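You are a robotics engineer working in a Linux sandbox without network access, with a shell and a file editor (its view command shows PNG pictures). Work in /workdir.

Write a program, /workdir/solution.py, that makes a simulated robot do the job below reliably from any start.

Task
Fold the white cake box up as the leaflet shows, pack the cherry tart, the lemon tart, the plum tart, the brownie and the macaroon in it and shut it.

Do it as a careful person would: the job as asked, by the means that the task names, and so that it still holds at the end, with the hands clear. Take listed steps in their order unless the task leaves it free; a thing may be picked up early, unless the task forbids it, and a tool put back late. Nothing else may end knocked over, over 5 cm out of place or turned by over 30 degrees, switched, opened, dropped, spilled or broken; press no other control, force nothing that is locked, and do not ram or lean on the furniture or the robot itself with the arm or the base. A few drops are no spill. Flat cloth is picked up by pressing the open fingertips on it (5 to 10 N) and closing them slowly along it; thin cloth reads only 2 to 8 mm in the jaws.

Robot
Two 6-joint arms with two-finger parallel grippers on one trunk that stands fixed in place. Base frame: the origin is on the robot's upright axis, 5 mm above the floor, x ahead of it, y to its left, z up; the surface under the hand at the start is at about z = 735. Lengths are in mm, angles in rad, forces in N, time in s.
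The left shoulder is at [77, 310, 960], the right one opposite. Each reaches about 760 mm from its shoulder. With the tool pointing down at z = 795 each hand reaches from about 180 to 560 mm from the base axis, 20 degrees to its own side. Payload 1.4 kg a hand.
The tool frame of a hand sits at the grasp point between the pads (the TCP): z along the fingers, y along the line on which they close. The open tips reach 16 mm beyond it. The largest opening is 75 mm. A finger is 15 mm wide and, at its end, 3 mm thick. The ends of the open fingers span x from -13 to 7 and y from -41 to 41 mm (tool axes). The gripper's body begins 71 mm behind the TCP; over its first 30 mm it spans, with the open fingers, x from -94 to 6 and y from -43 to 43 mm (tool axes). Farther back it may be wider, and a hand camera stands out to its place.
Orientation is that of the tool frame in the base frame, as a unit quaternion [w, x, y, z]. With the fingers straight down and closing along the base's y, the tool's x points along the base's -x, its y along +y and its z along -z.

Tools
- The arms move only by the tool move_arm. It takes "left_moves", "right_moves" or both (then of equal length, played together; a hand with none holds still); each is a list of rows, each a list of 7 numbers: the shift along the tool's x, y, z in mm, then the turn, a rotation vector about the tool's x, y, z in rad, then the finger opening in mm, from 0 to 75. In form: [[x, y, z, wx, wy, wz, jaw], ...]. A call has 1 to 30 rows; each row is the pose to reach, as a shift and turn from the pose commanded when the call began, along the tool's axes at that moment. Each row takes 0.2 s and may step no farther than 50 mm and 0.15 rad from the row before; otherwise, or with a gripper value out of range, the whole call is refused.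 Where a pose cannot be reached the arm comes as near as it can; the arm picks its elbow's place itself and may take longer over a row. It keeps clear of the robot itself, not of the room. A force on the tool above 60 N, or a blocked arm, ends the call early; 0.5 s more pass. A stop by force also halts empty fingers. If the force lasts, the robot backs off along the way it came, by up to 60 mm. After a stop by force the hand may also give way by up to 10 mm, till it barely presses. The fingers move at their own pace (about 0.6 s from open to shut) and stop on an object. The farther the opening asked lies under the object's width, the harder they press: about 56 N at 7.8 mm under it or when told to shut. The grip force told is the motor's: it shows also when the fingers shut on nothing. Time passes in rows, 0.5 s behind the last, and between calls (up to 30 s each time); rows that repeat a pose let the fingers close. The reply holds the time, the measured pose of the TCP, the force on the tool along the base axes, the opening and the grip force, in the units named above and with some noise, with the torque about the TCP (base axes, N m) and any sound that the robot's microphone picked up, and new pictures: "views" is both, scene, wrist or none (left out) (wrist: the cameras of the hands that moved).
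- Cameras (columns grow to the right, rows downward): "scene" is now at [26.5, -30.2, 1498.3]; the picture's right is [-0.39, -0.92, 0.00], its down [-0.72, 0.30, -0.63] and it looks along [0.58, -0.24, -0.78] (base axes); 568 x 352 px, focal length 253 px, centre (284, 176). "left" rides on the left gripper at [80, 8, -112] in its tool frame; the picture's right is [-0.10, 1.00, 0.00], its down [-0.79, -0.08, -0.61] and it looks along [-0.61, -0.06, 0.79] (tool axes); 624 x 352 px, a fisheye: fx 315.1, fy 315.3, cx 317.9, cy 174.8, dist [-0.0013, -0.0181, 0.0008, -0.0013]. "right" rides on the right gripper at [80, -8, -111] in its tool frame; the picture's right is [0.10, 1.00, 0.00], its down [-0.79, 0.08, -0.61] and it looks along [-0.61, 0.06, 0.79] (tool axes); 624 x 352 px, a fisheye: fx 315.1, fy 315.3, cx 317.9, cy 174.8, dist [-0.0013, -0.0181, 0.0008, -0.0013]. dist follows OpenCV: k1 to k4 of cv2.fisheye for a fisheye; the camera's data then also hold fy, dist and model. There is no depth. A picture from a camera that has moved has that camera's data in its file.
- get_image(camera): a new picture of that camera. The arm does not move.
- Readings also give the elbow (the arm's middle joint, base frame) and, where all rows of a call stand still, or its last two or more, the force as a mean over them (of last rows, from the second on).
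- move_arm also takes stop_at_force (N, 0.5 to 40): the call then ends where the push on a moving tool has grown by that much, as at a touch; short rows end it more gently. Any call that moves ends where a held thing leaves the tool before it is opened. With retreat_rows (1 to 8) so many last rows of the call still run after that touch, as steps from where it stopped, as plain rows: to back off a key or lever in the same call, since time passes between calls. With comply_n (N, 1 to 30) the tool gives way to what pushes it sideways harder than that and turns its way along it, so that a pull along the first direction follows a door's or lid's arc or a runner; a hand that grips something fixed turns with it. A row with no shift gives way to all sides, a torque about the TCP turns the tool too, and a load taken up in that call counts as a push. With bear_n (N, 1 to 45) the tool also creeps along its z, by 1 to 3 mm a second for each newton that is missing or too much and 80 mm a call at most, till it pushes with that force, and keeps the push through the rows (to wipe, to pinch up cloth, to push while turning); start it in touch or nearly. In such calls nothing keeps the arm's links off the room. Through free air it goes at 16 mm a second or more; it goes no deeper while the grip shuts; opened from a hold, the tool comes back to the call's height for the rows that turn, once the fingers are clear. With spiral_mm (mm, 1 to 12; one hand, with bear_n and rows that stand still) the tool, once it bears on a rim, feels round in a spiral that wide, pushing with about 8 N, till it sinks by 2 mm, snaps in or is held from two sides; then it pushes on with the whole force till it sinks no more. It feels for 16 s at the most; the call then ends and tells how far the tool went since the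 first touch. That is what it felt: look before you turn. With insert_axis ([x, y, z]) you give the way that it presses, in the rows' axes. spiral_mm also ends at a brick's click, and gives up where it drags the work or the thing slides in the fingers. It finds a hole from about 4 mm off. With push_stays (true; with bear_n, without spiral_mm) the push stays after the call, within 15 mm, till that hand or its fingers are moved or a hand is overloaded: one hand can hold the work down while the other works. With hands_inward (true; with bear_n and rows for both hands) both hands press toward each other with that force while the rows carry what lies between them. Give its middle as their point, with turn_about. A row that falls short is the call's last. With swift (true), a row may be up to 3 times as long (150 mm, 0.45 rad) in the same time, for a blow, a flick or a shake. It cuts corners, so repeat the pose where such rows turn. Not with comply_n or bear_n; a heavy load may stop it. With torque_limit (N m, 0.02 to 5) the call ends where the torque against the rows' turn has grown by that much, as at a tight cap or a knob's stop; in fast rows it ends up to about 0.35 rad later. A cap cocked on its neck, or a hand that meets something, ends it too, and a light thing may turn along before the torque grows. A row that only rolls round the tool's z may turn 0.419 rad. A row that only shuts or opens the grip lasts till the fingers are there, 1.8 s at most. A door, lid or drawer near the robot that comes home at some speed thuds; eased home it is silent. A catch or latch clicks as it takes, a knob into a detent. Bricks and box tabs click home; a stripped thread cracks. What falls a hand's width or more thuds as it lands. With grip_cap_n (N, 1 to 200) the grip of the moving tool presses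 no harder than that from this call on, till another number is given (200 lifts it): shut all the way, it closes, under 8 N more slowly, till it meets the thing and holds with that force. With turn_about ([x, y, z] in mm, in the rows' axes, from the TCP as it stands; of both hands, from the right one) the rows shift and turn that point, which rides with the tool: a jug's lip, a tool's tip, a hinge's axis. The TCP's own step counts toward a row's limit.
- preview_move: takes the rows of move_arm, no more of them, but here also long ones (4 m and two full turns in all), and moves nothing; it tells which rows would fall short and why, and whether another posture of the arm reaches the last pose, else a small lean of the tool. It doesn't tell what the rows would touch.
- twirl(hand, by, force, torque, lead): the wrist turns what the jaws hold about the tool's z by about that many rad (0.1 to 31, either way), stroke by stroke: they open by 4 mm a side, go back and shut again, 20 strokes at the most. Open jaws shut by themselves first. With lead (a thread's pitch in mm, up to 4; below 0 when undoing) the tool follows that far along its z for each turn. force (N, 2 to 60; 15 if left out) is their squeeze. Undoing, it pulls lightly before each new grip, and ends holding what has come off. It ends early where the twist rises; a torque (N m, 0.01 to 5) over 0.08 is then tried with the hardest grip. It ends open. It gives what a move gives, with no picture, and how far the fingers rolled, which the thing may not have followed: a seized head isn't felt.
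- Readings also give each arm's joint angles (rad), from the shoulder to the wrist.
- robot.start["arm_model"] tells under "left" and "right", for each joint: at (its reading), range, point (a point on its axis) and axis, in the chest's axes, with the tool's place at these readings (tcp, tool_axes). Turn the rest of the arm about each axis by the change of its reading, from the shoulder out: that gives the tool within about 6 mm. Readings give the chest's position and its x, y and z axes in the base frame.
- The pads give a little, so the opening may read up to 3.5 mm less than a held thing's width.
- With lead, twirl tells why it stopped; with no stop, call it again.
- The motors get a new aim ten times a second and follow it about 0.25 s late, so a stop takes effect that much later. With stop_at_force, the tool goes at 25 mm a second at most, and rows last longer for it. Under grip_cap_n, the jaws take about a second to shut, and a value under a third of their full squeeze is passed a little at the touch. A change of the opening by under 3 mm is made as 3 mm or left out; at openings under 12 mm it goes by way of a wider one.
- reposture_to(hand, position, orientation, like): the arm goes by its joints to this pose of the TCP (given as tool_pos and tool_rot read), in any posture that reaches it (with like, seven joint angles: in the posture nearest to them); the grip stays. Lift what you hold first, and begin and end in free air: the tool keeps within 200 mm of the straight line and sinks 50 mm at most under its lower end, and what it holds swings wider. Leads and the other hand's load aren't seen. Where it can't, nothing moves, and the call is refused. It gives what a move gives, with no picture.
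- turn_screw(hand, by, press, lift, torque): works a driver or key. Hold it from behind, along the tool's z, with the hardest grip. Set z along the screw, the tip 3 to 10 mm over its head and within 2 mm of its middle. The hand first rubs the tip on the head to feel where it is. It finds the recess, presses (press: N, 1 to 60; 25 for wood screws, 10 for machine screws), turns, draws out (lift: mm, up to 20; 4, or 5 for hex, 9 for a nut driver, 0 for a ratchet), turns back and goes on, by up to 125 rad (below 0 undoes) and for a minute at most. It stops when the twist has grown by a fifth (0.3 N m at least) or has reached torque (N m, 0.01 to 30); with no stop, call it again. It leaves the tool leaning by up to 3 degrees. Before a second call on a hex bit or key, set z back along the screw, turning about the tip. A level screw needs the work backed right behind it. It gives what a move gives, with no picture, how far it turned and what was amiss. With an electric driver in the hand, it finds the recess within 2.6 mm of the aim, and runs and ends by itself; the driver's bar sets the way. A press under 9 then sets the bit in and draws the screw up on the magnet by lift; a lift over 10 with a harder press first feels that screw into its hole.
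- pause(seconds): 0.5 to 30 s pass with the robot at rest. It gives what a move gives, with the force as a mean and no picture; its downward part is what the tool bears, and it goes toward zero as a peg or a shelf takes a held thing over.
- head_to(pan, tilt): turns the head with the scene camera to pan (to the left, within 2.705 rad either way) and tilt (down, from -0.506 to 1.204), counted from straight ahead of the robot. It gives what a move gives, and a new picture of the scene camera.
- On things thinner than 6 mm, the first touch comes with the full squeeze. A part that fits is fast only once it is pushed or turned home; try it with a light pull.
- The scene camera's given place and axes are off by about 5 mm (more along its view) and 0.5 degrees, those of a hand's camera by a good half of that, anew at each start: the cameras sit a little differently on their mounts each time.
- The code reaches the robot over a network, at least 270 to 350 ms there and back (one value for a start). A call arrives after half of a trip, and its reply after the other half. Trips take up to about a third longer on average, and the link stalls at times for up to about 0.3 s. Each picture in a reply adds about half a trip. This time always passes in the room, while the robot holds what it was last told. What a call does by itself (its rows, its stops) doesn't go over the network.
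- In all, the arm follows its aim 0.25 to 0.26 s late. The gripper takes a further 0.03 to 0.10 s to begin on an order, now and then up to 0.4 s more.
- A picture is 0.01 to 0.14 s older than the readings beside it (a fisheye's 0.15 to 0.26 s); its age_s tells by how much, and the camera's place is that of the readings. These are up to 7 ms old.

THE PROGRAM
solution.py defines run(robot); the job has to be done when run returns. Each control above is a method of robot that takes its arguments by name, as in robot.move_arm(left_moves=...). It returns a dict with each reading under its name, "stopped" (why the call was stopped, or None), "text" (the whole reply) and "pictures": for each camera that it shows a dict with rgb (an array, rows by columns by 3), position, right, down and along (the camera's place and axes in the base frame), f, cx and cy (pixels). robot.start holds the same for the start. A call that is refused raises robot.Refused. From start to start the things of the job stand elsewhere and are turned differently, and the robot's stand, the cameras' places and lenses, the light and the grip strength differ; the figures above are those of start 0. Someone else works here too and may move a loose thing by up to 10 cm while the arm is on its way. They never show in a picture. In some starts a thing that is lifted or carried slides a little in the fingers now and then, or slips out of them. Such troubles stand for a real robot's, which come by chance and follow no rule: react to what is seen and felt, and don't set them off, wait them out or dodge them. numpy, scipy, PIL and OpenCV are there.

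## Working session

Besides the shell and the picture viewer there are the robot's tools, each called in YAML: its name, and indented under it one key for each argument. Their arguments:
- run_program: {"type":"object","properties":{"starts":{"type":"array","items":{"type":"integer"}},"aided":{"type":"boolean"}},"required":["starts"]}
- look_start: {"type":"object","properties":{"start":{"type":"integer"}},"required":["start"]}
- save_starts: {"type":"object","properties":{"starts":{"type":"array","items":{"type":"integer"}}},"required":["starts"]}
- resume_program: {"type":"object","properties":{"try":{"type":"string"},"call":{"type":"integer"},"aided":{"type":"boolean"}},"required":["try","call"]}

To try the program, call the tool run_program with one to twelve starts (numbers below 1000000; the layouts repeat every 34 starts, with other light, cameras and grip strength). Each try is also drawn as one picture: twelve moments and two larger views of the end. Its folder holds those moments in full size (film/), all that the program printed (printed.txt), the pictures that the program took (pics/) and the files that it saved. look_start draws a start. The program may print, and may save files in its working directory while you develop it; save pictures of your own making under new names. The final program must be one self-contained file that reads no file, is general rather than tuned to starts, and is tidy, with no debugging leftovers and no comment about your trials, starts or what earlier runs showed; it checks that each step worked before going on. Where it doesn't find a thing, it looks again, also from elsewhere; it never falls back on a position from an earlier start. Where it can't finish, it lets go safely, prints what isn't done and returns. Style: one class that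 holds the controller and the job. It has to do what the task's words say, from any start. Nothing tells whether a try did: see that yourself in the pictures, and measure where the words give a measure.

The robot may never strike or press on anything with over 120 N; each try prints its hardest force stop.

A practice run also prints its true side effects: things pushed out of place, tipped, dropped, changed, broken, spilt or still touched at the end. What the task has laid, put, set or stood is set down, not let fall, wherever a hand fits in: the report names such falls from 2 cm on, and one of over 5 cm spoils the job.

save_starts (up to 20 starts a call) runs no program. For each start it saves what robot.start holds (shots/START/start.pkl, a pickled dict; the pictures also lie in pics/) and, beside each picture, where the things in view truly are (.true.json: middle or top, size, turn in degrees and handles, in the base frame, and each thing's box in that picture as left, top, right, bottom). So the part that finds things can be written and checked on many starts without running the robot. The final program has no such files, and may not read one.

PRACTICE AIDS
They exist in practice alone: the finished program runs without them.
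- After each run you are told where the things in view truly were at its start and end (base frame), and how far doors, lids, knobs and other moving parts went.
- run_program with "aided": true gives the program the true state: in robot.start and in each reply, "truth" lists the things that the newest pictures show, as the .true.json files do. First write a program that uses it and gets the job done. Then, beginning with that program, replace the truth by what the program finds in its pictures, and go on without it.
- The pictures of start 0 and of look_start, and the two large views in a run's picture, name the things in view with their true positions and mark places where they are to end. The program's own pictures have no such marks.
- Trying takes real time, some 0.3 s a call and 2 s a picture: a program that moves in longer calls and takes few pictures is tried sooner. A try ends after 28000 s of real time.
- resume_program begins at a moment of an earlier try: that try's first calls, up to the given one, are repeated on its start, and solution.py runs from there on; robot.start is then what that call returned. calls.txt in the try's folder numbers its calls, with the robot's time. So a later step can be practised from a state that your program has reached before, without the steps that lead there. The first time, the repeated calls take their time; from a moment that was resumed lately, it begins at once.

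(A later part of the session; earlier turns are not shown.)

```bash
cd /workdir && cat >> dev/p2_see.py <<'E'

    @staticmethod
    def apex_near(picture, pixel):
        """The end of the dark finger that points up towards this pixel, and its contrast."""
        left, top = np.round(pixel).astype(int) - 18
        grey = cv2.resize(picture['rgb'][top:top + 42, left:left + 37].astype(np.float32).mean(2), None,
                          fx=4, fy=4, interpolation=cv2.INTER_CUBIC)
        dark, light = np.percentile(grey[-12:], 8), np.percentile(grey[:72], 20)
        count, labels = cv2.connectedComponents((grey < (dark + light) / 2).astype(np.uint8))
        rows, columns = np.nonzero(labels == np.bincount(labels[-1], labels[-1] > 0, count).argmax())
        end = [columns[rows <= rows.min() + 8].mean() + .5, rows.min()]
        return np.array([left, top]) + np.array(end) / 4 - .5, (light - dark) * (rows.min() > 0)

    def find_fingertips(self, hand, picture):
        """Learns where the camera sits against the fingertips, from a picture of them over the white card."""
        self.mount[hand] = np.zeros(3)
        to_camera = inverse(self.camera(hand, picture)) @ self.tool(hand)
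        tips = np.array([[6.5, s * (self.reading[hand + '_gripper_width'] / 2 + 1.25), 16] for s in (1, -1)])
        pixels = project(picture, apply(to_camera, tips))
        seen, contrast = zip(*(self.apex_near(picture, pixel) for pixel in pixels))
        J = np.stack([(project(picture, apply(to_camera, tips - e)) - pixels).ravel() for e in np.eye(3)], 1)
        off = (seen - pixels).ravel()
        mount = np.linalg.solve(J.T @ J + .04 * np.eye(3), J.T @ off)
        good = min(contrast) > 50 and np.abs(J @ mount - off).max() < 1.5 and np.abs(mount).max() < 7
        self.mount[hand] = mount * good
        return good
E
cat > dev/exp.py <<'E'
def run(robot):
    s=Dev(robot)
    try: exp(s)
    except Exception as e:
        import traceback; traceback.print_exc(file=__import__('sys').stdout)
    s.save()
def mv(s,**k):
    try: return s.move(**k)
    except Trouble as e: print('   trouble',e)
def exp(s):
    s.truth_init()
    s.see(s.robot.start,only=['right'])
    r=s.move(right=[(s.at((0,180,90),0),75)],hold=2,views='wrist')
    if r['pictures']: print(s.find_fingertips('right',r['pictures']['right']),s.mount)
    s.see(r)
    r=s.move(right=[(s.at((100,60,120),60),75)],hold=2,views='wrist'); s.see(r)
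    def span(A,B,dz,v=0):
        A=np.array(A,float);B=np.array(B,float); m=(A+B)/2; d=B-A
        return s.at((m[0],v,m[1]+dz),90,(-np.degrees(np.arctan2(d[1],d[0])),0))
    def tell(tag):
        w=s.reading['right_gripper_width']; M=inverse(s.box())@s.tool('right')
        a,b=sorted([apply(M,(0.5,k*w/2,16)) for k in(1,-1)],key=lambda p:p[0])
        print(f"{s.ncall:3d} {tag}: in",a,'out',b,f"w {w:.1f} g {s.reading['right_grasp_force']:.1f} F",s.box()[:3,:3].T@s.reading['right_ft_force'],np.array(s.box()[:3,:3].T@s.reading['right_moment'])*100,s.truth['sideR']['now'],s.tbox())
    for a,cap,press in ((5,15,25),(5,30,25),(5,200,25)):
        print('TRY',a,cap,press)
        A=(96.5-a,3); w=a+41+4
        r=s.move(right=[(span(A,(A[0]+w,0),25),w)],hold=2,views='wrist',grip=200); s.truth_angles(); s.loosen(20,4); s.see(r)
        mv(s,right=[(span(A,(A[0]+w,0),10),w),(span(A,(A[0]+w,0),-press),w)],speed=40,views='wrist'); tell('press')
        mv(s,right=[(span(A,(137.5,0),-press),0)],hold=6,views='wrist',grip=cap); tell('squeeze')
        for phi in (4,8,12,18,30,45,60):
            t=np.radians(phi)
            mv(s,right=[(span(A,(96.5+41*np.cos(t),41*np.sin(t)),-press),0)],speed=25,views='wrist'); tell(f'phi{phi}')
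            if s.reading['right_gripper_width']<25: break
        mv(s,right=[(nudged(s.goal['right'],np.array([0,0,press,0,0,0.])),0),(nudged(s.goal['right'],np.array([0,0,press,0,0,0.])),70)],hold=3,views='wrist',grip=200); tell('open')
        mv(s,right=[(nudged(s.goal['right'],np.array([0,0,70,0,0,0.])),70)],hold=3,views='wrist'); tell('up')
        if s.truth['sideR']['now']>5: break
    s.call('pause',seconds=5); mv(s,right=[(s.goal['right'],70)],views='wrist'); tell('later')
E
dev/mk.sh && python3 dev/fake.py 20 | tail -3
```

```text
 19 open: in [79.5  0.   3. ] out [149.5  -0.    2.8] w 70.0 g 0.0 F [ 0.2  0.1 -0.4] [-0.3 -3.  -4. ] 0.0 box[417, -49, 747] y-174 t0
 20 up: in [79.5  0.  73. ] out [149.5  -0.   72.8] w 70.0 g 0.0 F [ 0.2  0.1 -0.4] [-0.3 -3.  -4. ] 0.0 box[417, -49, 747] y-174 t0
 22 later: in [79.5  0.  73. ] out [149.5  -0.   72.8] w 70.0 g 0.0 F [ 0.2  0.1 -0.4] [-0.3 -3.  -4. ] 0.0 box[417, -49, 747] y-174 t0
```

run_program:
  starts: [20]
  aided: true

```text
start 20: the program ran to its end; ended at 58 s after 25 calls; force stops 0; side effects: none; picture: runs/010_start20/film.png
truly, at the start (base frame, mm): white cake box middle [417.0, -49.0, 747.0], turned -174.0 degrees; cherry tart middle [408.0, 350.0, 768.0], turned 107.0 degrees; white cake box inside top [418.0, -50.0, 749.0], turned -174.0 degrees; lemon tart middle [430.0, 273.0, 768.0], turned 144.0 degrees; plum tart middle [453.0, 196.0, 768.0], turned -179.0 degrees; brownie middle [346.0, 294.0, 770.0], turned 115.0 degrees; macaroon middle [372.0, 208.0, 770.0], turned 107.0 degrees; white cake box right front ear middle [290.0, 47.0, 747.0], turned to 0.0 degrees (shut 90.0, open 0.0); white cake box right side middle [301.0, -61.0, 747.0], turned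 to 0.0 degrees (shut 90.0, open 0.0); white cake box front wall middle [406.0, 58.0, 747.0], turned to -0.0 degrees (shut 90.0, open 0.0); white cake box wall top middle [404.0, 82.0, 747.0], turned to -0.0 degrees (shut 90.0, open 0.0); white cake box right back ear middle [312.0, -167.0, 747.0], turned to 0.0 degrees (shut 90.0, open 0.0); cooling board middle [395.0, 262.0, 752.0], turned -163.0 degrees; white cake box inner wall middle [401.0, 105.0, 747.0], turned to 0.0 degrees (shut 90.0, open 0.0); white cake box back wall middle [429.0, -155.0, 747.0], turned to -0.0 degrees (shut 90.0, open 0.0); white cake box left front ear middle [522.0, 72.0, 747.0], turned to 0.0 degrees (shut 90.0, open 0.0)
truly, at the end (base frame, mm): white cake box middle [485.0, -43.0, 747.0], turned -175.0 degrees; cherry tart middle [408.0, 350.0, 768.0], turned 107.0 degrees; white cake box inside top [485.0, -45.0, 749.0], turned -175.0 degrees; lemon tart middle [430.0, 273.0, 768.0], turned 144.0 degrees; plum tart middle [453.0, 196.0, 768.0], turned -179.0 degrees; brownie middle [346.0, 294.0, 770.0], turned 115.0 degrees; macaroon middle [372.0, 208.0, 770.0], turned 107.0 degrees; white cake box right side middle [368.0, -54.0, 747.0], turned to -0.0 degrees (shut 90.0, open 0.0); white cake box right back ear middle [378.0, -160.0, 747.0], turned to 0.7 degrees (shut 90.0, open 0.0); white cake box right front ear middle [359.0, 55.0, 748.0], turned to 1.3 degrees (shut 90.0, open 0.0); white cake box front wall middle [475.0, 64.0, 747.0], turned to 0.0 degrees (shut 90.0, open 0.0); white cake box back wall middle [494.0, -150.0, 747.0], turned to -0.0 degrees (shut 90.0, open 0.0); white cake box wall top middle [473.0, 87.0, 747.0], turned to -0.0 degrees (shut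 90.0, open 0.0); white cake box inner wall middle [471.0, 111.0, 747.0], turned to -0.0 degrees (shut 90.0, open 0.0); white cake box right lid wing middle [396.0, -264.0, 747.0], turned to 0.0 degrees (shut 90.0, open 0.0); cooling board middle [395.0, 262.0, 752.0], turned -163.0 degrees
truly, parts that move: white cake box right front ear turns from 90 (shut) to 0 (open) degrees: 0 at the start, 0 to 1.4 on the way, 1.3 at the end; white cake box right side turns from 90 (shut) to 0 (open) degrees: 0 at the start, -0.1 to 10.9 on the way, -0 at the end; white cake box front wall turns from 90 (shut) to 0 (open) degrees: -0 at the start, -0 to 0.1 on the way, 0 at the end; white cake box wall top turns from 90 (shut) to 0 (open) degrees: -0 at the start, -0 to -0 on the way, -0 at the end; white cake box right back ear turns from 90 (shut) to 0 (open) degrees: 0 at the start, 0 to 0.7 on the way, 0.7 at the end; white cake box inner wall turns from 90 (shut) to 0 (open) degrees: 0 at the start, 0 to 0 on the way, -0 at the end; white cake box back wall turns from 90 (shut) to 0 (open) degrees: -0 at the start, -0 to -0 on the way, -0 at the end; white cake box left front ear turns from 90 (shut) to 0 (open) degrees: 0 at the start, 0 to 0 on the way, 0 at the end
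[7.6 6.3 3. ] 0.1 box[417, -48, 747] y-174 t0
  6 phi4: in [97.1  1.9  2.1] out [138.3   1.8   1.9] w 41.2 g 9.8 F [ 6.5  1.  14.2] [ 2.9 20.8 -2. ] 3.2 box[417, -48, 747] y-174 t0
  7 phi8: in [97.2  2.1  2.3] out [138.    2.    4.9] w 40.9 g 8.8 F [ 4.8 -0.1 13.4] [ 7.3 24.4  0. ] 7.4 box[417, -48, 747] y-174 t0
  8 phi12: in [100.6   2.2   2.4] out [137.2   2.    7.5] w 37.0 g 11.8 F [ 1.3 -1.3 14. ] [-1.  33.2  0. ] 10.9 box[417, -48, 747] y-174 t0
  9 phi18: in [105.4   1.4   2.6] out [118.3   1.3   5.5] w 13.2 g 0.1 F [-0.2  1.3  9.7] [ 6.4 -6.6 -1. ] 0.0 box[414, -48, 747] y-174 t0
 10 open: in [93.7  4.6  4.1] out [161.2   4.2  22.7] w 70.0 g 0.0 F [ 0.8 -2.3  2.9] [-0.4 -4.   2. ] 0.0 box[420, -50, 747] y-174 t0
 11 up: in [80.4 -0.2 69.5] out [148.7  -0.3  84.8] w 70.0 g 0.1 F [-2.1 -0.9 -1.8] [-3.4 -4.7 -0. ] 0.0 box[420, -50, 747] y-174 t0
TRY 5 30 25
   fit [179.9 181.8] box [415.1 -43.3 745.6] -175.1
 13 press: in [93.6  1.9  2.4] out [143.7   1.7  -0.4] w 50.2 g 0.1 F [ 4.1  3.3 18.2] [-12.7 -65.2   2. ] 0.0 box[420, -50, 747] y-174 t0
 14 squeeze: in [111.    1.7   2.1] out [127.5   1.7   1.1] w 16.5 g 10.2 F [ 6.   2.4 15.7] [1.5 5.9 2. ] -0.0 box[429, -46, 747] y-174 t0
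 15 phi4: in [122.7   2.    1.9] out [122.7   2.    1.9] w 0.0 g 34.8 F [ 4.3  1.  15.4] [ 0.3 -8.1  2. ] -0.1 box[433, -46, 747] y-174 t0
 16 open: in [86.2  3.3  4.1] out [156.2   3.3   5.2] w 70.0 g 0.0 F [0.5 1.  2.3] [-3.4 -4.7 -0. ] -0.0 box[449, -48, 747] y-175 t0
 17 up: in [79.8  0.9 71.9] out [149.8   0.9  71.9] w 70.0 g 0.0 F [ 0.2 -0.4  0.3] [ 1.9 -1.2  1. ] -0.0 box[449, -47, 747] y-175 t0
TRY 5 200 25
   fit [166. 167.] box [444.4 -42.4 745.6] -175.5
 19 press: in [94.4  2.2  1.7] out [144.5   2.4  -0.9] w 50.2 g 0.0 F [ 4.4  3.7 17.3] [ -2.4 -30.9   1. ] 0.0 box[449, -47, 747] y-175 t0
 20 squeeze: in [112.4   0.4   2.3] out [112.4   0.4   2.3] w 0.0 g 39.9 F [ 2.5  0.7 13.8] [  1.7 -16.2   4. ] -0.1 box[473, -42, 747] y-174 t0
 21 phi4: in [112.2   0.9   1.7] out [112.2   0.9   1.7] w 0.0 g 39.8 F [ 6.9  2.6 13.4] [ 1.8 -2.2 -2. ] -0.1 box[473, -42, 747] y-174 t0
 22 open: in [83.4  2.3  4.2] out [153.4   2.6   4.8] w 70.0 g 0.0 F [-1.  -1.4  0.7] [ 3.8 -3.3 -3. ] -0.0 box[485, -43, 747] y-175 t0
 23 up: in [79.7  0.3 71.9] out [150.    0.2  71.7] w 70.3 g 0.1 F [-3.5 -2.7 -0.3] [2.2 1.8 3. ] -0.0 box[485, -43, 747] y-175 t0
 25 later: in [80.7  0.3 71.9] out [151.    0.8  72. ] w 70.3 g 0.1 F [-1.2 -1.6 -0.5] [ 0. -0.  1.] -0.0 box[485, -43, 747] y-175 t0
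```

```bash
cd /workdir && cat $(ls -d runs/* | tail -1)/printed.txt
```

```text
   fit [337.  340.5] box [417.  -49.  745.5] -174.0
True {'left': array([0., 0., 0.]), 'right': array([ 3.5, -1.5, -0.4])}
   fit [225.1 228.6] box [416.7 -48.9 745.5] -174.5
   fit [192.3 195. ] box [416.6 -48.9 745.6] -174.6
TRY 5 15 25
   fit [181.8 181.8] box [413.8 -43.4 745.6] -174.7
  4 press: in [92.3  0.8  2.5] out [142.4   0.7  -0.4] w 50.2 g 0.2 F [ 2.8  2.7 18.5] [-12.  -54.1   6. ] 0.0 box[417, -49, 747] y-174 t0
  5 squeeze: in [96.8  1.8  2.5] out [138.    1.6  -0. ] w 41.2 g 10.6 F [ 3.4 -0.4 15.7] [7.6 6.3 3. ] 0.1 box[417, -48, 747] y-174 t0
  6 phi4: in [97.1  1.9  2.1] out [138.3   1.8   1.9] w 41.2 g 9.8 F [ 6.5  1.  14.2] [ 2.9 20.8 -2. ] 3.2 box[417, -48, 747] y-174 t0
  7 phi8: in [97.2  2.1  2.3] out [138.    2.    4.9] w 40.9 g 8.8 F [ 4.8 -0.1 13.4] [ 7.3 24.4  0. ] 7.4 box[417, -48, 747] y-174 t0
  8 phi12: in [100.6   2.2   2.4] out [137.2   2.    7.5] w 37.0 g 11.8 F [ 1.3 -1.3 14. ] [-1.  33.2  0. ] 10.9 box[417, -48, 747] y-174 t0
  9 phi18: in [105.4   1.4   2.6] out [118.3   1.3   5.5] w 13.2 g 0.1 F [-0.2  1.3  9.7] [ 6.4 -6.6 -1. ] 0.0 box[414, -48, 747] y-174 t0
 10 open: in [93.7  4.6  4.1] out [161.2   4.2  22.7] w 70.0 g 0.0 F [ 0.8 -2.3  2.9] [-0.4 -4.   2. ] 0.0 box[420, -50, 747] y-174 t0
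 11 up: in [80.4 -0.2 69.5] out [148.7  -0.3  84.8] w 70.0 g 0.1 F [-2.1 -0.9 -1.8] [-3.4 -4.7 -0. ] 0.0 box[420, -50, 747] y-174 t0
TRY 5 30 25
   fit [179.9 181.8] box [415.1 -43.3 745.6] -175.1
 13 press: in [93.6  1.9  2.4] out [143.7   1.7  -0.4] w 50.2 g 0.1 F [ 4.1  3.3 18.2] [-12.7 -65.2   2. ] 0.0 box[420, -50, 747] y-174 t0
 14 squeeze: in [111.    1.7   2.1] out [127.5   1.7   1.1] w 16.5 g 10.2 F [ 6.   2.4 15.7] [1.5 5.9 2. ] -0.0 box[429, -46, 747] y-174 t0
 15 phi4: in [122.7   2.    1.9] out [122.7   2.    1.9] w 0.0 g 34.8 F [ 4.3  1.  15.4] [ 0.3 -8.1  2. ] -0.1 box[433, -46, 747] y-174 t0
 16 open: in [86.2  3.3  4.1] out [156.2   3.3   5.2] w 70.0 g 0.0 F [0.5 1.  2.3] [-3.4 -4.7 -0. ] -0.0 box[449, -48, 747] y-175 t0
 17 up: in [79.8  0.9 71.9] out [149.8   0.9  71.9] w 70.0 g 0.0 F [ 0.2 -0.4  0.3] [ 1.9 -1.2  1. ] -0.0 box[449, -47, 747] y-175 t0
TRY 5 200 25
   fit [166. 167.] box [444.4 -42.4 745.6] -175.5
 19 press: in [94.4  2.2  1.7] out [144.5   2.4  -0.9] w 50.2 g 0.0 F [ 4.4  3.7 17.3] [ -2.4 -30.9   1. ] 0.0 box[449, -47, 747] y-175 t0
 20 squeeze: in [112.4   0.4   2.3] out [112.4   0.4   2.3] w 0.0 g 39.9 F [ 2.5  0.7 13.8] [  1.7 -16.2   4. ] -0.1 box[473, -42, 747] y-174 t0
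 21 phi4: in [112.2   0.9   1.7] out [112.2   0.9   1.7] w 0.0 g 39.8 F [ 6.9  2.6 13.4] [ 1.8 -2.2 -2. ] -0.1 box[473, -42, 747] y-174 t0
 22 open: in [83.4  2.3  4.2] out [153.4   2.6   4.8] w 70.0 g 0.0 F [-1.  -1.4  0.7] [ 3.8 -3.3 -3. ] -0.0 box[485, -43, 747] y-175 t0
 23 up: in [79.7  0.3 71.9] out [150.    0.2  71.7] w 70.3 g 0.1 F [-3.5 -2.7 -0.3] [2.2 1.8 3. ] -0.0 box[485, -43, 747] y-175 t0
 25 later: in [80.7  0.3 71.9] out [151.    0.8  72. ] w 70.3 g 0.1 F [-1.2 -1.6 -0.5] [ 0. -0.  1.] -0.0 box[485, -43, 747] y-175 t0
```

```bash
cd /workdir && python3 - <<'E'
p='dev/exp.py'; s=open(p).read()
a=s.index("    for a,cap,press in")
s=s[:a]+'''    for a,cap,press,pre in ((28,4,30,2.5),(28,7,30,2.5),(15,6,30,1.5),(28,2,30,2.5)):
        print('TRY',a,cap,press,pre)
        A=(96.5-a,3); w=a+41+4
        r=s.move(right=[(span(A,(A[0]+w,0),25),w)],hold=2,views='wrist',grip=200); s.truth_angles(); s.loosen(20,4); s.see(r)
        mv(s,right=[(span(A,(A[0]+w,0),10),w),(span(A,(A[0]+w,pre),-press),w)],speed=40,views='wrist'); tell('press')
        mv(s,right=[(span(A,(137.5,pre),-press),0)],hold=3,views='wrist',grip=cap); tell('squeeze')
        for phi in (10,20,30,45,60,75,90):
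            t=np.radians(phi)
            mv(s,right=[(span(A,(96.5+41*np.cos(t),41*np.sin(t)),-press),0)],speed=35,views='wrist'); tell(f'phi{phi}')
            if s.reading['right_gripper_width']<35: break
        mv(s,right=[(nudged(s.goal['right'],np.array([0,0,press,0,0,0.])),0),(nudged(s.goal['right'],np.array([0,0,press,0,0,0.])),75)],hold=3,views='wrist',grip=200); tell('open')
        mv(s,right=[(nudged(s.goal['right'],np.array([0,0,70,0,0,0.])),75)],hold=3,views='wrist'); tell('up')
        if s.truth['sideR']['now']>5: break
    s.call('pause',seconds=5); mv(s,right=[(s.goal['right'],75)],views='wrist'); tell('later')
'''
open(p,'w').write(s)
E
dev/mk.sh && python3 dev/fake.py 20 | tail -3
```

```text
 25 open: in [65.3  0.   2.8] out [140.1   0.    7.3] w 75.0 g 0.0 F [ 0.2  0.1 -0.4] [-0.3 -3.  -4. ] 0.0 box[417, -49, 747] y-174 t0
 26 up: in [65.3  0.  72.8] out [140.1   0.   77.3] w 75.0 g 0.0 F [ 0.2  0.1 -0.4] [-0.3 -3.  -4. ] 0.0 box[417, -49, 747] y-174 t0
 28 later: in [65.3  0.  72.8] out [140.1   0.   77.3] w 75.0 g 0.0 F [ 0.2  0.1 -0.4] [-0.3 -3.  -4. ] 0.0 box[417, -49, 747] y-174 t0
```

run_program:
  starts: [20]
  aided: true

```text
start 20: the program ran to its end; ended at 74 s after 34 calls; force stops 0; side effects: none; picture: runs/011_start20/film.png
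truly, at the start (base frame, mm): white cake box middle [417.0, -49.0, 747.0], turned -174.0 degrees; cherry tart middle [408.0, 350.0, 768.0], turned 107.0 degrees; white cake box inside top [418.0, -50.0, 749.0], turned -174.0 degrees; lemon tart middle [430.0, 273.0, 768.0], turned 144.0 degrees; plum tart middle [453.0, 196.0, 768.0], turned -179.0 degrees; brownie middle [346.0, 294.0, 770.0], turned 115.0 degrees; macaroon middle [372.0, 208.0, 770.0], turned 107.0 degrees; white cake box right front ear middle [290.0, 47.0, 747.0], turned to 0.0 degrees (shut 90.0, open 0.0); white cake box right side middle [301.0, -61.0, 747.0], turned to 0.0 degrees (shut 90.0, open 0.0); white cake box front wall middle [406.0, 58.0, 747.0], turned to -0.0 degrees (shut 90.0, open 0.0); white cake box wall top middle [404.0, 82.0, 747.0], turned to -0.0 degrees (shut 90.0, open 0.0); white cake box right back ear middle [312.0, -167.0, 747.0], turned to 0.0 degrees (shut 90.0, open 0.0); cooling board middle [395.0, 262.0, 752.0], turned -163.0 degrees; white cake box inner wall middle [401.0, 105.0, 747.0], turned to 0.0 degrees (shut 90.0, open 0.0); white cake box back wall middle [429.0, -155.0, 747.0], turned to -0.0 degrees (shut 90.0, open 0.0); white cake box left front ear middle [522.0, 72.0, 747.0], turned to 0.0 degrees (shut 90.0, open 0.0)
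truly, at the end (base frame, mm): white cake box middle [414.0, -48.0, 747.0], turned -173.0 degrees; cherry tart middle [408.0, 350.0, 768.0], turned 107.0 degrees; white cake box inside top [415.0, -49.0, 749.0], turned -173.0 degrees; lemon tart middle [430.0, 273.0, 768.0], turned 144.0 degrees; plum tart middle [453.0, 196.0, 768.0], turned -179.0 degrees; brownie middle [346.0, 294.0, 770.0], turned 115.0 degrees; macaroon middle [372.0, 208.0, 770.0], turned 107.0 degrees; white cake box right side middle [298.0, -62.0, 747.0], turned to 0.3 degrees (shut 90.0, open 0.0); white cake box right front ear middle [286.0, 47.0, 747.0], turned to 0.0 degrees (shut 90.0, open 0.0); white cake box right back ear middle [311.0, -167.0, 747.0], turned to 0.0 degrees (shut 90.0, open 0.0); white cake box front wall middle [402.0, 59.0, 747.0], turned to 0.0 degrees (shut 90.0, open 0.0); white cake box back wall middle [427.0, -154.0, 747.0], turned to -0.0 degrees (shut 90.0, open 0.0); white cake box wall top middle [399.0, 82.0, 747.0], turned to -0.0 degrees (shut 90.0, open 0.0); white cake box inner wall middle [396.0, 106.0, 747.0], turned to -0.0 degrees (shut 90.0, open 0.0); white cake box left side middle [531.0, -34.0, 747.0], turned to 0.0 degrees (shut 90.0, open 0.0); white cake box right lid wing middle [332.0, -271.0, 747.0], turned to 0.0 degrees (shut 90.0, open 0.0)
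truly, parts that move: white cake box right front ear turns from 90 (shut) to 0 (open) degrees: 0 at the start, 0 to 0 on the way, 0 at the end; white cake box right side turns from 90 (shut) to 0 (open) degrees: 0 at the start, 0 to 7.6 on the way, 0.3 at the end; white cake box front wall turns from 90 (shut) to 0 (open) degrees: -0 at the start, -0 to -0 on the way, 0 at the end; white cake box wall top turns from 90 (shut) to 0 (open) degrees: -0 at the start, -0 to -0 on the way, -0 at the end; white cake box right back ear turns from 90 (shut) to 0 (open) degrees: 0 at the start, 0 to 0 on the way, 0 at the end; white cake box inner wall turns from 90 (shut) to 0 (open) degrees: 0 at the start, 0 to 0 on the way, -0 at the end; white cake box back wall turns from 90 (shut) to 0 (open) degrees: -0 at the start, -0 to -0 on the way, -0 at the end; white cake box left front ear turns from 90 (shut) to 0 (open) degrees: 0 at the start, 0 to 0 on the way, 0 at the end
.1  2.1 15.6] [ 0.8 60.2  7. ] 6.6 box[421, -47, 747] y-174 t0
 15 phi20: in [75.1 -3.3  2. ] out [100.6  -3.3   5. ] w 25.7 g 0.1 F [ 1.4 -0.1 12.3] [ 2.2  1.8 -2. ] 0.0 box[416, -46, 747] y-174 t0
 16 open: in [75.4  3.9  4.4] out [148.5   4.   19. ] w 74.6 g 0.2 F [0.7 0.7 1.6] [-1.1 -0.9  3. ] 0.0 box[418, -48, 747] y-174 t0
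 17 up: in [65.4  0.5 71.5] out [138.9   0.4  83.9] w 74.6 g 0.1 F [-0.6 -1.  -0.6] [ 3.5 -5.4 -0. ] 0.0 box[419, -48, 747] y-174 t0
TRY 15 6 30 1.5
   fit [172.1 174. ] box [413.4 -41.7 745.6] -174.5
 19 press: in [82.3  0.5  1.5] out [141.4   0.2  -0.5] w 59.1 g 0.0 F [ 6.7  0.1 18.9] [ 2.8 39.9  0. ] 0.0 box[419, -48, 747] y-174 t0
 20 squeeze: in [82.6  0.4  1.7] out [136.3   0.3  -0.7] w 53.8 g 5.0 F [ 5.1  1.1 16.6] [-0.1 30.1  3. ] 0.0 box[419, -48, 747] y-174 t0
 21 phi10: in [82.9  0.9  1.7] out [136.3   0.7   5.3] w 53.5 g 3.7 F [ 5.8  2.4 14.7] [ 4.6 47.8  5. ] 7.6 box[419, -48, 747] y-174 t0
 22 phi20: in [86.   0.4  2.3] out [118.1   0.2   8.4] w 32.7 g 0.0 F [ 0.9  0.3 11. ] [ 12.1 -10.2  -5. ] 0.2 box[417, -47, 747] y-174 t0
 23 open: in [84.9  5.6  4.3] out [157.2   5.4  22.6] w 74.6 g 0.1 F [ 0.9 -0.7  1.9] [ 3.7 -3.4 -5. ] 0.2 box[418, -48, 747] y-174 t0
 24 up: in [72.9  0.9 69.8] out [146.2   1.1  85.2] w 74.9 g 0.1 F [ 3.7  3.7 -0.4] [-4.   0.4  2. ] 0.2 box[418, -48, 747] y-174 t0
TRY 28 2 30 2.5
   fit [170.5 171.5] box [412.9 -42.6 745.6] -174.3
 26 press: in [66.6 -1.   1.6] out [140.8  -1.4  -0. ] w 74.2 g 0.0 F [ 6.3  1.9 18.3] [ 2.8 48.   4. ] 0.2 box[420, -47, 747] y-174 t0
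 27 squeeze: in [66.6 -1.3  1.6] out [135.2  -1.6  -0.3] w 68.6 g 3.5 F [ 4.8  0.6 17.2] [ 0.3 33.1  3. ] 0.1 box[420, -47, 747] y-174 t0
 28 phi10: in [66.7 -0.7  1.5] out [135.2  -0.9   3.9] w 68.6 g 2.8 F [ 5.5  2.1 15.2] [ 2.9 59.  -1. ] 6.0 box[420, -47, 747] y-174 t0
 29 phi20: in [69.4 -1.5  2. ] out [119.8  -1.7   8.8] w 50.8 g 0.1 F [ 0.3 -0.6 12.2] [ 5.7 16.5 -1. ] 0.3 box[418, -47, 747] y-174 t0
 30 phi30: in [74.7 -2.3  2.4] out [102.4  -2.3   8.8] w 28.4 g 0.0 F [1.2 0.5 7.8] [ 9.8  7.1 -4. ] 0.3 box[415, -46, 747] y-173 t0
 31 open: in [76.2  6.9  4.8] out [147.5   6.3  27.4] w 74.9 g 0.0 F [ 0.8 -0.1  0.9] [ 2.3 -7.3 -0. ] 0.3 box[414, -48, 747] y-173 t0
 32 up: in [64.8 -0.2 69. ] out [137.   -0.4  89.1] w 74.9 g 0.1 F [-2.3 -2.  -0.4] [-1.1 -0.9 -0. ] 0.3 box[414, -48, 747] y-173 t0
 34 later: in [64.7 -0.1 72. ] out [136.9  -0.2  91.9] w 74.9 g 0.1 F [-3.3 -2.6 -0.3] [-5.7  3.6  4. ] 0.3 box[414, -48, 747] y-173 t0
```

```bash
cd /workdir && head -22 runs/011_start20/printed.txt
```

```text
   fit [337.  340.5] box [417.  -49.  745.5] -174.0
True {'left': array([0., 0., 0.]), 'right': array([ 3.5, -1.5, -0.4])}
   fit [226.1 227.7] box [416.7 -48.9 745.5] -174.4
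   fit [193.2 196.9] box [416.6 -48.9 745.6] -174.6
TRY 28 4 30 2.5
   fit [170.5 172.5] box [413.2 -43.8 745.6] -174.5
  4 press: in [65.  -0.7  2.1] out [139.6  -0.7   0.2] w 74.6 g 0.1 F [ 7.1  2.9 17.9] [-0.3 49.3 10. ] 0.0 box[419, -48, 747] y-174 t0
  5 squeeze: in [69.2 -0.6  2.3] out [134.5  -0.7   0.7] w 65.3 g 6.4 F [ 5.6  2.8 12.6] [-13.5  16.4   0. ] 0.7 box[420, -48, 747] y-174 t0
  6 phi10: in [69.4 -0.6  2. ] out [134.   -0.8   4.7] w 64.7 g 7.4 F [ 6.1  1.  16.1] [ 9.1 53.4 -3. ] 6.7 box[420, -48, 747] y-174 t0
  7 phi20: in [72.6 -0.8  2.4] out [118.3  -1.1   8.9] w 46.2 g 0.0 F [ 4.7  1.8 13.1] [ 3.6 26.8 -6. ] 0.0 box[419, -47, 747] y-174 t0
  8 phi30: in [76.9 -1.3  2.6] out [100.1  -1.4   8. ] w 23.8 g 0.0 F [-0.1 -0.8  9.9] [ 7.  10.4 -4. ] 0.0 box[416, -47, 747] y-174 t0
  9 open: in [77.1  3.7  4.8] out [148.4   3.3  27.9] w 74.9 g 0.1 F [ 0.1 -1.9  1.4] [-1.2 -1.9  1. ] 0.0 box[418, -48, 747] y-174 t0
 10 up: in [65.1  1.5 71.1] out [137.3   1.5  91.1] w 74.9 g 0.0 F [1.1 1.1 0. ] [ 2.  -0.2  1. ] 0.0 box[418, -48, 747] y-174 t0
TRY 28 7 30 2.5
   fit [167.4 170.4] box [412.9 -42.8 745.6] -174.5
 12 press: in [64.8 -1.3  1.7] out [139.3  -1.5  -0.4] w 74.6 g 0.0 F [ 7.1  2.2 17.5] [ 0.3 45.2  2. ] 0.0 box[421, -47, 747] y-174 t0
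 13 squeeze: in [67.4 -1.6  1.7] out [133.7  -1.5  -0.3] w 66.3 g 7.5 F [ 5.  -0.2 17.1] [ 3.8 28.8  3. ] 0.6 box[421, -47, 747] y-174 t0
 14 phi10: in [67.5 -1.   1.6] out [133.5  -1.    3.7] w 66.0 g 6.6 F [ 8.1  2.1 15.6] [ 0.8 60.2  7. ] 6.6 box[421, -47, 747] y-174 t0
 15 phi20: in [75.1 -3.3  2. ] out [100.6  -3.3   5. ] w 25.7 g 0.1 F [ 1.4 -0.1 12.3] [ 2.2  1.8 -2. ] 0.0 box[416, -46, 747] y-174 t0
 16 open: in [75.4  3.9  4.4] out [148.5   4.   19. ] w 74.6 g 0.2 F [0.7 0.7 1.6] [-1.1 -0.9  3. ] 0.0 box[418, -48, 747] y-174 t0
 17 up: in [65.4  0.5 71.5] out [138.9   0.4  83.9] w 74.6 g 0.1 F [-0.6 -1.  -0.6] [ 3.5 -5.4 -0. ] 0.0 box[419, -48, 747] y-174 t0
TRY 15 6 30 1.5
```

```bash
cd /workdir && python3 - <<'E'
p='dev/exp.py'; s=open(p).read()
a=s.index("    for a,cap,press,pre in")
s=s[:a]+'''    for a,cap,press,pre in ((15,2,30,1.5),(15,6,35,1.5),(15,11,50,2.5)):
        print('TRY',a,cap,press,pre)
        A=(96.5-a,3); w=a+41+4
        r=s.move(right=[(span(A,(A[0]+w,0),25),w)],hold=2,views='wrist',grip=200); s.truth_angles(); s.loosen(20,4); s.see(r)
        mv(s,right=[(span(A,(A[0]+w,0),10),w),(span(A,(A[0]+w,pre),-press),w)],speed=40,views='wrist'); tell('press')
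        mv(s,right=[(span(A,(137.5,pre),-press),0)],hold=3,views='wrist',grip=cap); tell('squeeze')
        for phi in (8,11,14,17,20,24,28,33,45,60,75,90):
            t=np.radians(phi)
            mv(s,right=[(span(A,(96.5+41*np.cos(t),41*np.sin(t)),-press),0)],speed=15,views='wrist'); tell(f'phi{phi}')
            if s.reading['right_gripper_width']<45 and s.truth['sideR']['now']<20: break
        mv(s,right=[(nudged(s.goal['right'],np.array([0,0,press,0,0,0.])),0),(nudged(s.goal['right'],np.array([0,0,press,0,0,0.])),75)],hold=3,views='wrist',grip=200); tell('open')
        mv(s,right=[(nudged(s.goal['right'],np.array([0,0,70,0,0,0.])),75)],hold=3,views='wrist'); tell('up')
        if s.truth['sideR']['now']>5: break
    s.call('pause',seconds=5); mv(s,right=[(s.goal['right'],75)],views='wrist'); tell('later')
'''
s=s.replace("s.truth['sideR']['now'],s.tbox())","s.truth['sideR']['now'])")
open(p,'w').write(s)
E
dev/mk.sh && python3 dev/fake.py 20 | tail -1
```

```text
 22 later: in [71.9  0.  72.5] out [146.8   0.   76.2] w 75.0 g 0.0 F [ 0.2  0.1 -0.4] [-0.3 -3.  -4. ] 0.0
```

run_program:
  starts: [20]
  aided: true

```text
start 20: the program ran to its end; ended at 64 s after 28 calls; force stops 0; side effects: none; picture: runs/012_start20/film.png
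truly, at the start (base frame, mm): white cake box middle [417.0, -49.0, 747.0], turned -174.0 degrees; cherry tart middle [408.0, 350.0, 768.0], turned 107.0 degrees; white cake box inside top [418.0, -50.0, 749.0], turned -174.0 degrees; lemon tart middle [430.0, 273.0, 768.0], turned 144.0 degrees; plum tart middle [453.0, 196.0, 768.0], turned -179.0 degrees; brownie middle [346.0, 294.0, 770.0], turned 115.0 degrees; macaroon middle [372.0, 208.0, 770.0], turned 107.0 degrees; white cake box right front ear middle [290.0, 47.0, 747.0], turned to 0.0 degrees (shut 90.0, open 0.0); white cake box right side middle [301.0, -61.0, 747.0], turned to 0.0 degrees (shut 90.0, open 0.0); white cake box front wall middle [406.0, 58.0, 747.0], turned to -0.0 degrees (shut 90.0, open 0.0); white cake box wall top middle [404.0, 82.0, 747.0], turned to -0.0 degrees (shut 90.0, open 0.0); white cake box right back ear middle [312.0, -167.0, 747.0], turned to 0.0 degrees (shut 90.0, open 0.0); cooling board middle [395.0, 262.0, 752.0], turned -163.0 degrees; white cake box inner wall middle [401.0, 105.0, 747.0], turned to 0.0 degrees (shut 90.0, open 0.0); white cake box back wall middle [429.0, -155.0, 747.0], turned to -0.0 degrees (shut 90.0, open 0.0); white cake box left front ear middle [522.0, 72.0, 747.0], turned to 0.0 degrees (shut 90.0, open 0.0)
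truly, at the end (base frame, mm): white cake box middle [442.0, -50.0, 747.0], turned -176.0 degrees; cherry tart middle [408.0, 350.0, 768.0], turned 107.0 degrees; white cake box inside top [442.0, -51.0, 749.0], turned -176.0 degrees; lemon tart middle [430.0, 273.0, 768.0], turned 144.0 degrees; plum tart middle [453.0, 196.0, 768.0], turned -179.0 degrees; brownie middle [346.0, 294.0, 770.0], turned 115.0 degrees; macaroon middle [372.0, 208.0, 770.0], turned 107.0 degrees; white cake box right side middle [325.0, -58.0, 747.0], turned to 0.0 degrees (shut 90.0, open 0.0); white cake box right front ear middle [317.0, 50.0, 747.0], turned to 0.1 degrees (shut 90.0, open 0.0); white cake box right back ear middle [333.0, -164.0, 747.0], turned to 0.1 degrees (shut 90.0, open 0.0); white cake box front wall middle [434.0, 57.0, 747.0], turned to 0.1 degrees (shut 90.0, open 0.0); white cake box back wall middle [450.0, -157.0, 747.0], turned to -0.0 degrees (shut 90.0, open 0.0); white cake box wall top middle [432.0, 81.0, 747.0], turned to -0.0 degrees (shut 90.0, open 0.0); white cake box inner wall middle [431.0, 105.0, 747.0], turned to -0.0 degrees (shut 90.0, open 0.0); white cake box right lid wing middle [350.0, -269.0, 747.0], turned to 0.0 degrees (shut 90.0, open 0.0); white cake box left side middle [559.0, -41.0, 747.0], turned to 0.0 degrees (shut 90.0, open 0.0)
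truly, parts that move: white cake box right front ear turns from 90 (shut) to 0 (open) degrees: 0 at the start, 0 to 0.1 on the way, 0.1 at the end; white cake box right side turns from 90 (shut) to 0 (open) degrees: 0 at the start, 0 to 10.8 on the way, 0 at the end; white cake box front wall turns from 90 (shut) to 0 (open) degrees: -0 at the start, -0 to 0.1 on the way, 0.1 at the end; white cake box wall top turns from 90 (shut) to 0 (open) degrees: -0 at the start, -0 to -0 on the way, -0 at the end; white cake box right back ear turns from 90 (shut) to 0 (open) degrees: 0 at the start, 0 to 0.1 on the way, 0.1 at the end; white cake box inner wall turns from 90 (shut) to 0 (open) degrees: 0 at the start, 0 to 0 on the way, -0 at the end; white cake box back wall turns from 90 (shut) to 0 (open) degrees: -0 at the start, -0 to -0 on the way, -0 at the end; white cake box left front ear turns from 90 (shut) to 0 (open) degrees: 0 at the start, 0 to 0 on the way, 0 at the end
4 press: in [82.1  1.9  2. ] out [141.5   1.9   0.1] w 59.4 g 0.1 F [ 6.8  3.2 18.8] [-0.2 40.2  8. ] 0.0
  5 squeeze: in [86.2  2.1  2.1] out [136.7   2.    0.3] w 50.5 g 10.8 F [ 5.8  0.6 17.8] [-8.  21.8 -3. ] 0.7
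  6 phi8: in [93.6  2.3  1.7] out [134.4   2.2   4.1] w 40.9 g 6.0 F [ 8.1  2.2 17.6] [-0.5 37.2  1. ] 5.8
  7 open: in [74.9  2.6  4.6] out [149.3   2.3   9. ] w 74.6 g 0.1 F [-1.6 -1.3  2.5] [ 3.8 -2.4 -5. ] 0.0
  8 up: in [73.2  1.6 70.8] out [147.7   1.6  74.8] w 74.6 g 0.1 F [ 2.3  1.7 -1. ] [-4.6  4.5 -2. ] 0.0
TRY 15 6 35 1.5
   fit [174.4 175.4] box [430.3 -43.1 745.6] -175.9
 10 press: in [82.7 -1.1  1.3] out [141.8  -0.8  -0.5] w 59.1 g 0.1 F [ 8.7  2.9 18.9] [-3.1 40.3 10. ] 0.0
 11 squeeze: in [82.9 -1.2  1.3] out [137.3  -0.9  -0.8] w 54.5 g 8.7 F [ 6.8  2.9 19.2] [-2.3 23.2  5. ] -0.0
 12 phi8: in [82.9 -0.9  1.4] out [137.   -0.5   3.1] w 54.1 g 7.3 F [ 7.2  1.2 18.1] [-0.5 35.1  3. ] 5.5
 13 phi11: in [82.7 -0.7  1.4] out [136.7  -0.3   5.6] w 54.1 g 6.0 F [ 6.6  1.5 16.5] [ 2.3 46.   3. ] 9.2
 14 phi14: in [83.2 -0.8  1.4] out [134.9  -0.8   7.4] w 52.1 g 0.0 F [ 5.7  1.9 16.6] [ 2.4 33.9 -3. ] -0.0
 15 phi17: in [90.8 -3.9  1.9] out [90.8 -3.9  1.9] w 0.0 g 35.7 F [-3.1 -2.8 13.9] [13.4 -9.  -8. ] 0.0
 16 open: in [78.   2.1  4.3] out [151.7   1.7  18.1] w 74.9 g 0.1 F [-2.8 -2.1  2.5] [2.1 1.9 0. ] 0.0
 17 up: in [72.1 -0.1 71.1] out [146.    0.3  83.6] w 74.9 g 0.1 F [-0.8 -0.4 -0.3] [-3.1 -0.8  0. ] 0.0
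TRY 15 11 50 2.5
   fit [172.1 172.1] box [430.6 -44.1 745.6] -175.9
 19 press: in [80.6 -1.7  0.3] out [139.6  -1.7  -1.5] w 59.1 g 0.1 F [10.3  2.1 27.1] [-1.5 62.3  1. ] 0.0
 20 squeeze: in [80.6 -1.6  0.4] out [135.6  -1.5  -1.4] w 55.1 g 9.5 F [ 7.4  0.2 25.2] [ 7.4 33.5  4. ] 0.0
 21 phi8: in [80.3 -1.4  0.7] out [135.1  -1.3   2. ] w 54.8 g 8.0 F [ 7.1  0.2 24.8] [-1.9 57.3  4. ] 4.6
 22 phi11: in [80.3 -1.6  0.6] out [135.   -1.4   4.3] w 54.8 g 7.5 F [ 5.5  0.1 21.7] [-1.4 49.2 11. ] 8.0
 23 phi14: in [80.6 -1.1  0.3] out [134.8  -1.    6.2] w 54.5 g 6.4 F [ 7.5  0.5 22.6] [-1.1 67.3  7. ] 10.8
 24 phi17: in [83.5 -1.9  0.8] out [118.7  -2.    5.6] w 35.6 g 0.0 F [-0.3 -1.3 21.2] [ 2.3 17.9 -3. ] 0.0
 25 open: in [74.1  2.6  4.3] out [147.6   2.3  17.3] w 74.6 g 0.1 F [-1.2 -1.7  1.3] [-1.3 -3.9 -1. ] 0.0
 26 up: in [71.6 -0.7 71. ] out [145.2  -0.6  83.2] w 74.6 g 0.0 F [-4.1 -2.7 -0. ] [-2.3 -3.8  4. ] 0.0
 28 later: in [73.7  1.9 70.1] out [147.2   1.7  82.9] w 74.6 g 0.0 F [-3.7 -2.5 -0.9] [ 4.8 -2.4 -2. ] 0.0
```

```bash
cd /workdir && head -24 $(ls -d runs/* | tail -1)/printed.txt
```

```text
   fit [337.  340.5] box [417.  -49.  745.5] -174.0
True {'left': array([0., 0., 0.]), 'right': array([ 3.5, -1.5, -0.4])}
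   fit [226.1 227.7] box [416.7 -48.9 745.5] -174.4
   fit [193.2 196.9] box [416.6 -48.9 745.6] -174.6
TRY 15 2 30 1.5
   fit [175.1 175.1] box [413.4 -43.7 745.6] -174.6
  4 press: in [82.1  1.9  2. ] out [141.5   1.9   0.1] w 59.4 g 0.1 F [ 6.8  3.2 18.8] [-0.2 40.2  8. ] 0.0
  5 squeeze: in [86.2  2.1  2.1] out [136.7   2.    0.3] w 50.5 g 10.8 F [ 5.8  0.6 17.8] [-8.  21.8 -3. ] 0.7
  6 phi8: in [93.6  2.3  1.7] out [134.4   2.2   4.1] w 40.9 g 6.0 F [ 8.1  2.2 17.6] [-0.5 37.2  1. ] 5.8
  7 open: in [74.9  2.6  4.6] out [149.3   2.3   9. ] w 74.6 g 0.1 F [-1.6 -1.3  2.5] [ 3.8 -2.4 -5. ] 0.0
  8 up: in [73.2  1.6 70.8] out [147.7   1.6  74.8] w 74.6 g 0.1 F [ 2.3  1.7 -1. ] [-4.6  4.5 -2. ] 0.0
TRY 15 6 35 1.5
   fit [174.4 175.4] box [430.3 -43.1 745.6] -175.9
 10 press: in [82.7 -1.1  1.3] out [141.8  -0.8  -0.5] w 59.1 g 0.1 F [ 8.7  2.9 18.9] [-3.1 40.3 10. ] 0.0
 11 squeeze: in [82.9 -1.2  1.3] out [137.3  -0.9  -0.8] w 54.5 g 8.7 F [ 6.8  2.9 19.2] [-2.3 23.2  5. ] -0.0
 12 phi8: in [82.9 -0.9  1.4] out [137.   -0.5   3.1] w 54.1 g 7.3 F [ 7.2  1.2 18.1] [-0.5 35.1  3. ] 5.5
 13 phi11: in [82.7 -0.7  1.4] out [136.7  -0.3   5.6] w 54.1 g 6.0 F [ 6.6  1.5 16.5] [ 2.3 46.   3. ] 9.2
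 14 phi14: in [83.2 -0.8  1.4] out [134.9  -0.8   7.4] w 52.1 g 0.0 F [ 5.7  1.9 16.6] [ 2.4 33.9 -3. ] -0.0
 15 phi17: in [90.8 -3.9  1.9] out [90.8 -3.9  1.9] w 0.0 g 35.7 F [-3.1 -2.8 13.9] [13.4 -9.  -8. ] 0.0
 16 open: in [78.   2.1  4.3] out [151.7   1.7  18.1] w 74.9 g 0.1 F [-2.8 -2.1  2.5] [2.1 1.9 0. ] 0.0
 17 up: in [72.1 -0.1 71.1] out [146.    0.3  83.6] w 74.9 g 0.1 F [-0.8 -0.4 -0.3] [-3.1 -0.8  0. ] 0.0
TRY 15 11 50 2.5
   fit [172.1 172.1] box [430.6 -44.1 745.6] -175.9
 19 press: in [80.6 -1.7  0.3] out [139.6  -1.7  -1.5] w 59.1 g 0.1 F [10.3  2.1 27.1] [-1.5 62.3  1. ] 0.0
```

```bash
cd /workdir && python3 - <<'E'
p='dev/exp.py'; s=open(p).read()
a=s.index("    for a,cap,press,pre in")
s=s[:a]+'''    for press in (40,60):
        print('TRY',press)
        a=29; A=(96.5-a,3); w=a+41+4
        r=s.move(right=[(span(A,(A[0]+w,0),25),w)],hold=2,views='wrist',grip=200); s.truth_angles(); s.loosen(20,4); s.see(r)
        mv(s,right=[(span(A,(A[0]+w,0),10),w),(span(A,(A[0]+w,1.5),-press),w)],speed=60,views='wrist'); tell('press')
        def st(phi):
            t=np.radians(phi); A=np.array([96.5-np.interp(phi,(0,30,60,90),(28,16,9,5)),3]); B=np.array([96.5+41*np.cos(t),max(1.5,41*np.sin(t))])
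            return span(A,B,-press),np.linalg.norm(B-A)-4
        mv(s,right=[st(0)],hold=2,views='wrist'); tell('squeeze')
        last=0
        for phi in (16,28,40,60,76,92):
            mv(s,right=[st(p) for p in range(last+4,phi+1,4)],speed=60,views='wrist'); tell(f'phi{phi}'); last=phi
            if s.truth['sideR']['now']<phi/3: break
        mv(s,right=[(nudged(s.goal['right'],np.array([0,0,press,0,0,0.])),None),(nudged(s.goal['right'],np.array([0,0,press,0,0,0.])),75)],hold=3,views='wrist',grip=200); tell('open')
        mv(s,right=[(nudged(s.goal['right'],np.array([0,0,70,0,0,0.])),75)],hold=3,views='wrist'); tell('up')
        if s.truth['sideR']['now']>5: break
    s.call('pause',seconds=5); mv(s,right=[(s.goal['right'],75)],views='wrist'); tell('later')
'''
open(p,'w').write(s)
E
dev/mk.sh && python3 dev/fake.py 20 | tail -1
```

```text
 16 later: in [68.2  0.  72.1] out [142.6   0.   82.2] w 75.0 g 0.0 F [ 0.2  0.1 -0.4] [-0.3 -3.  -4. ] 0.0
```

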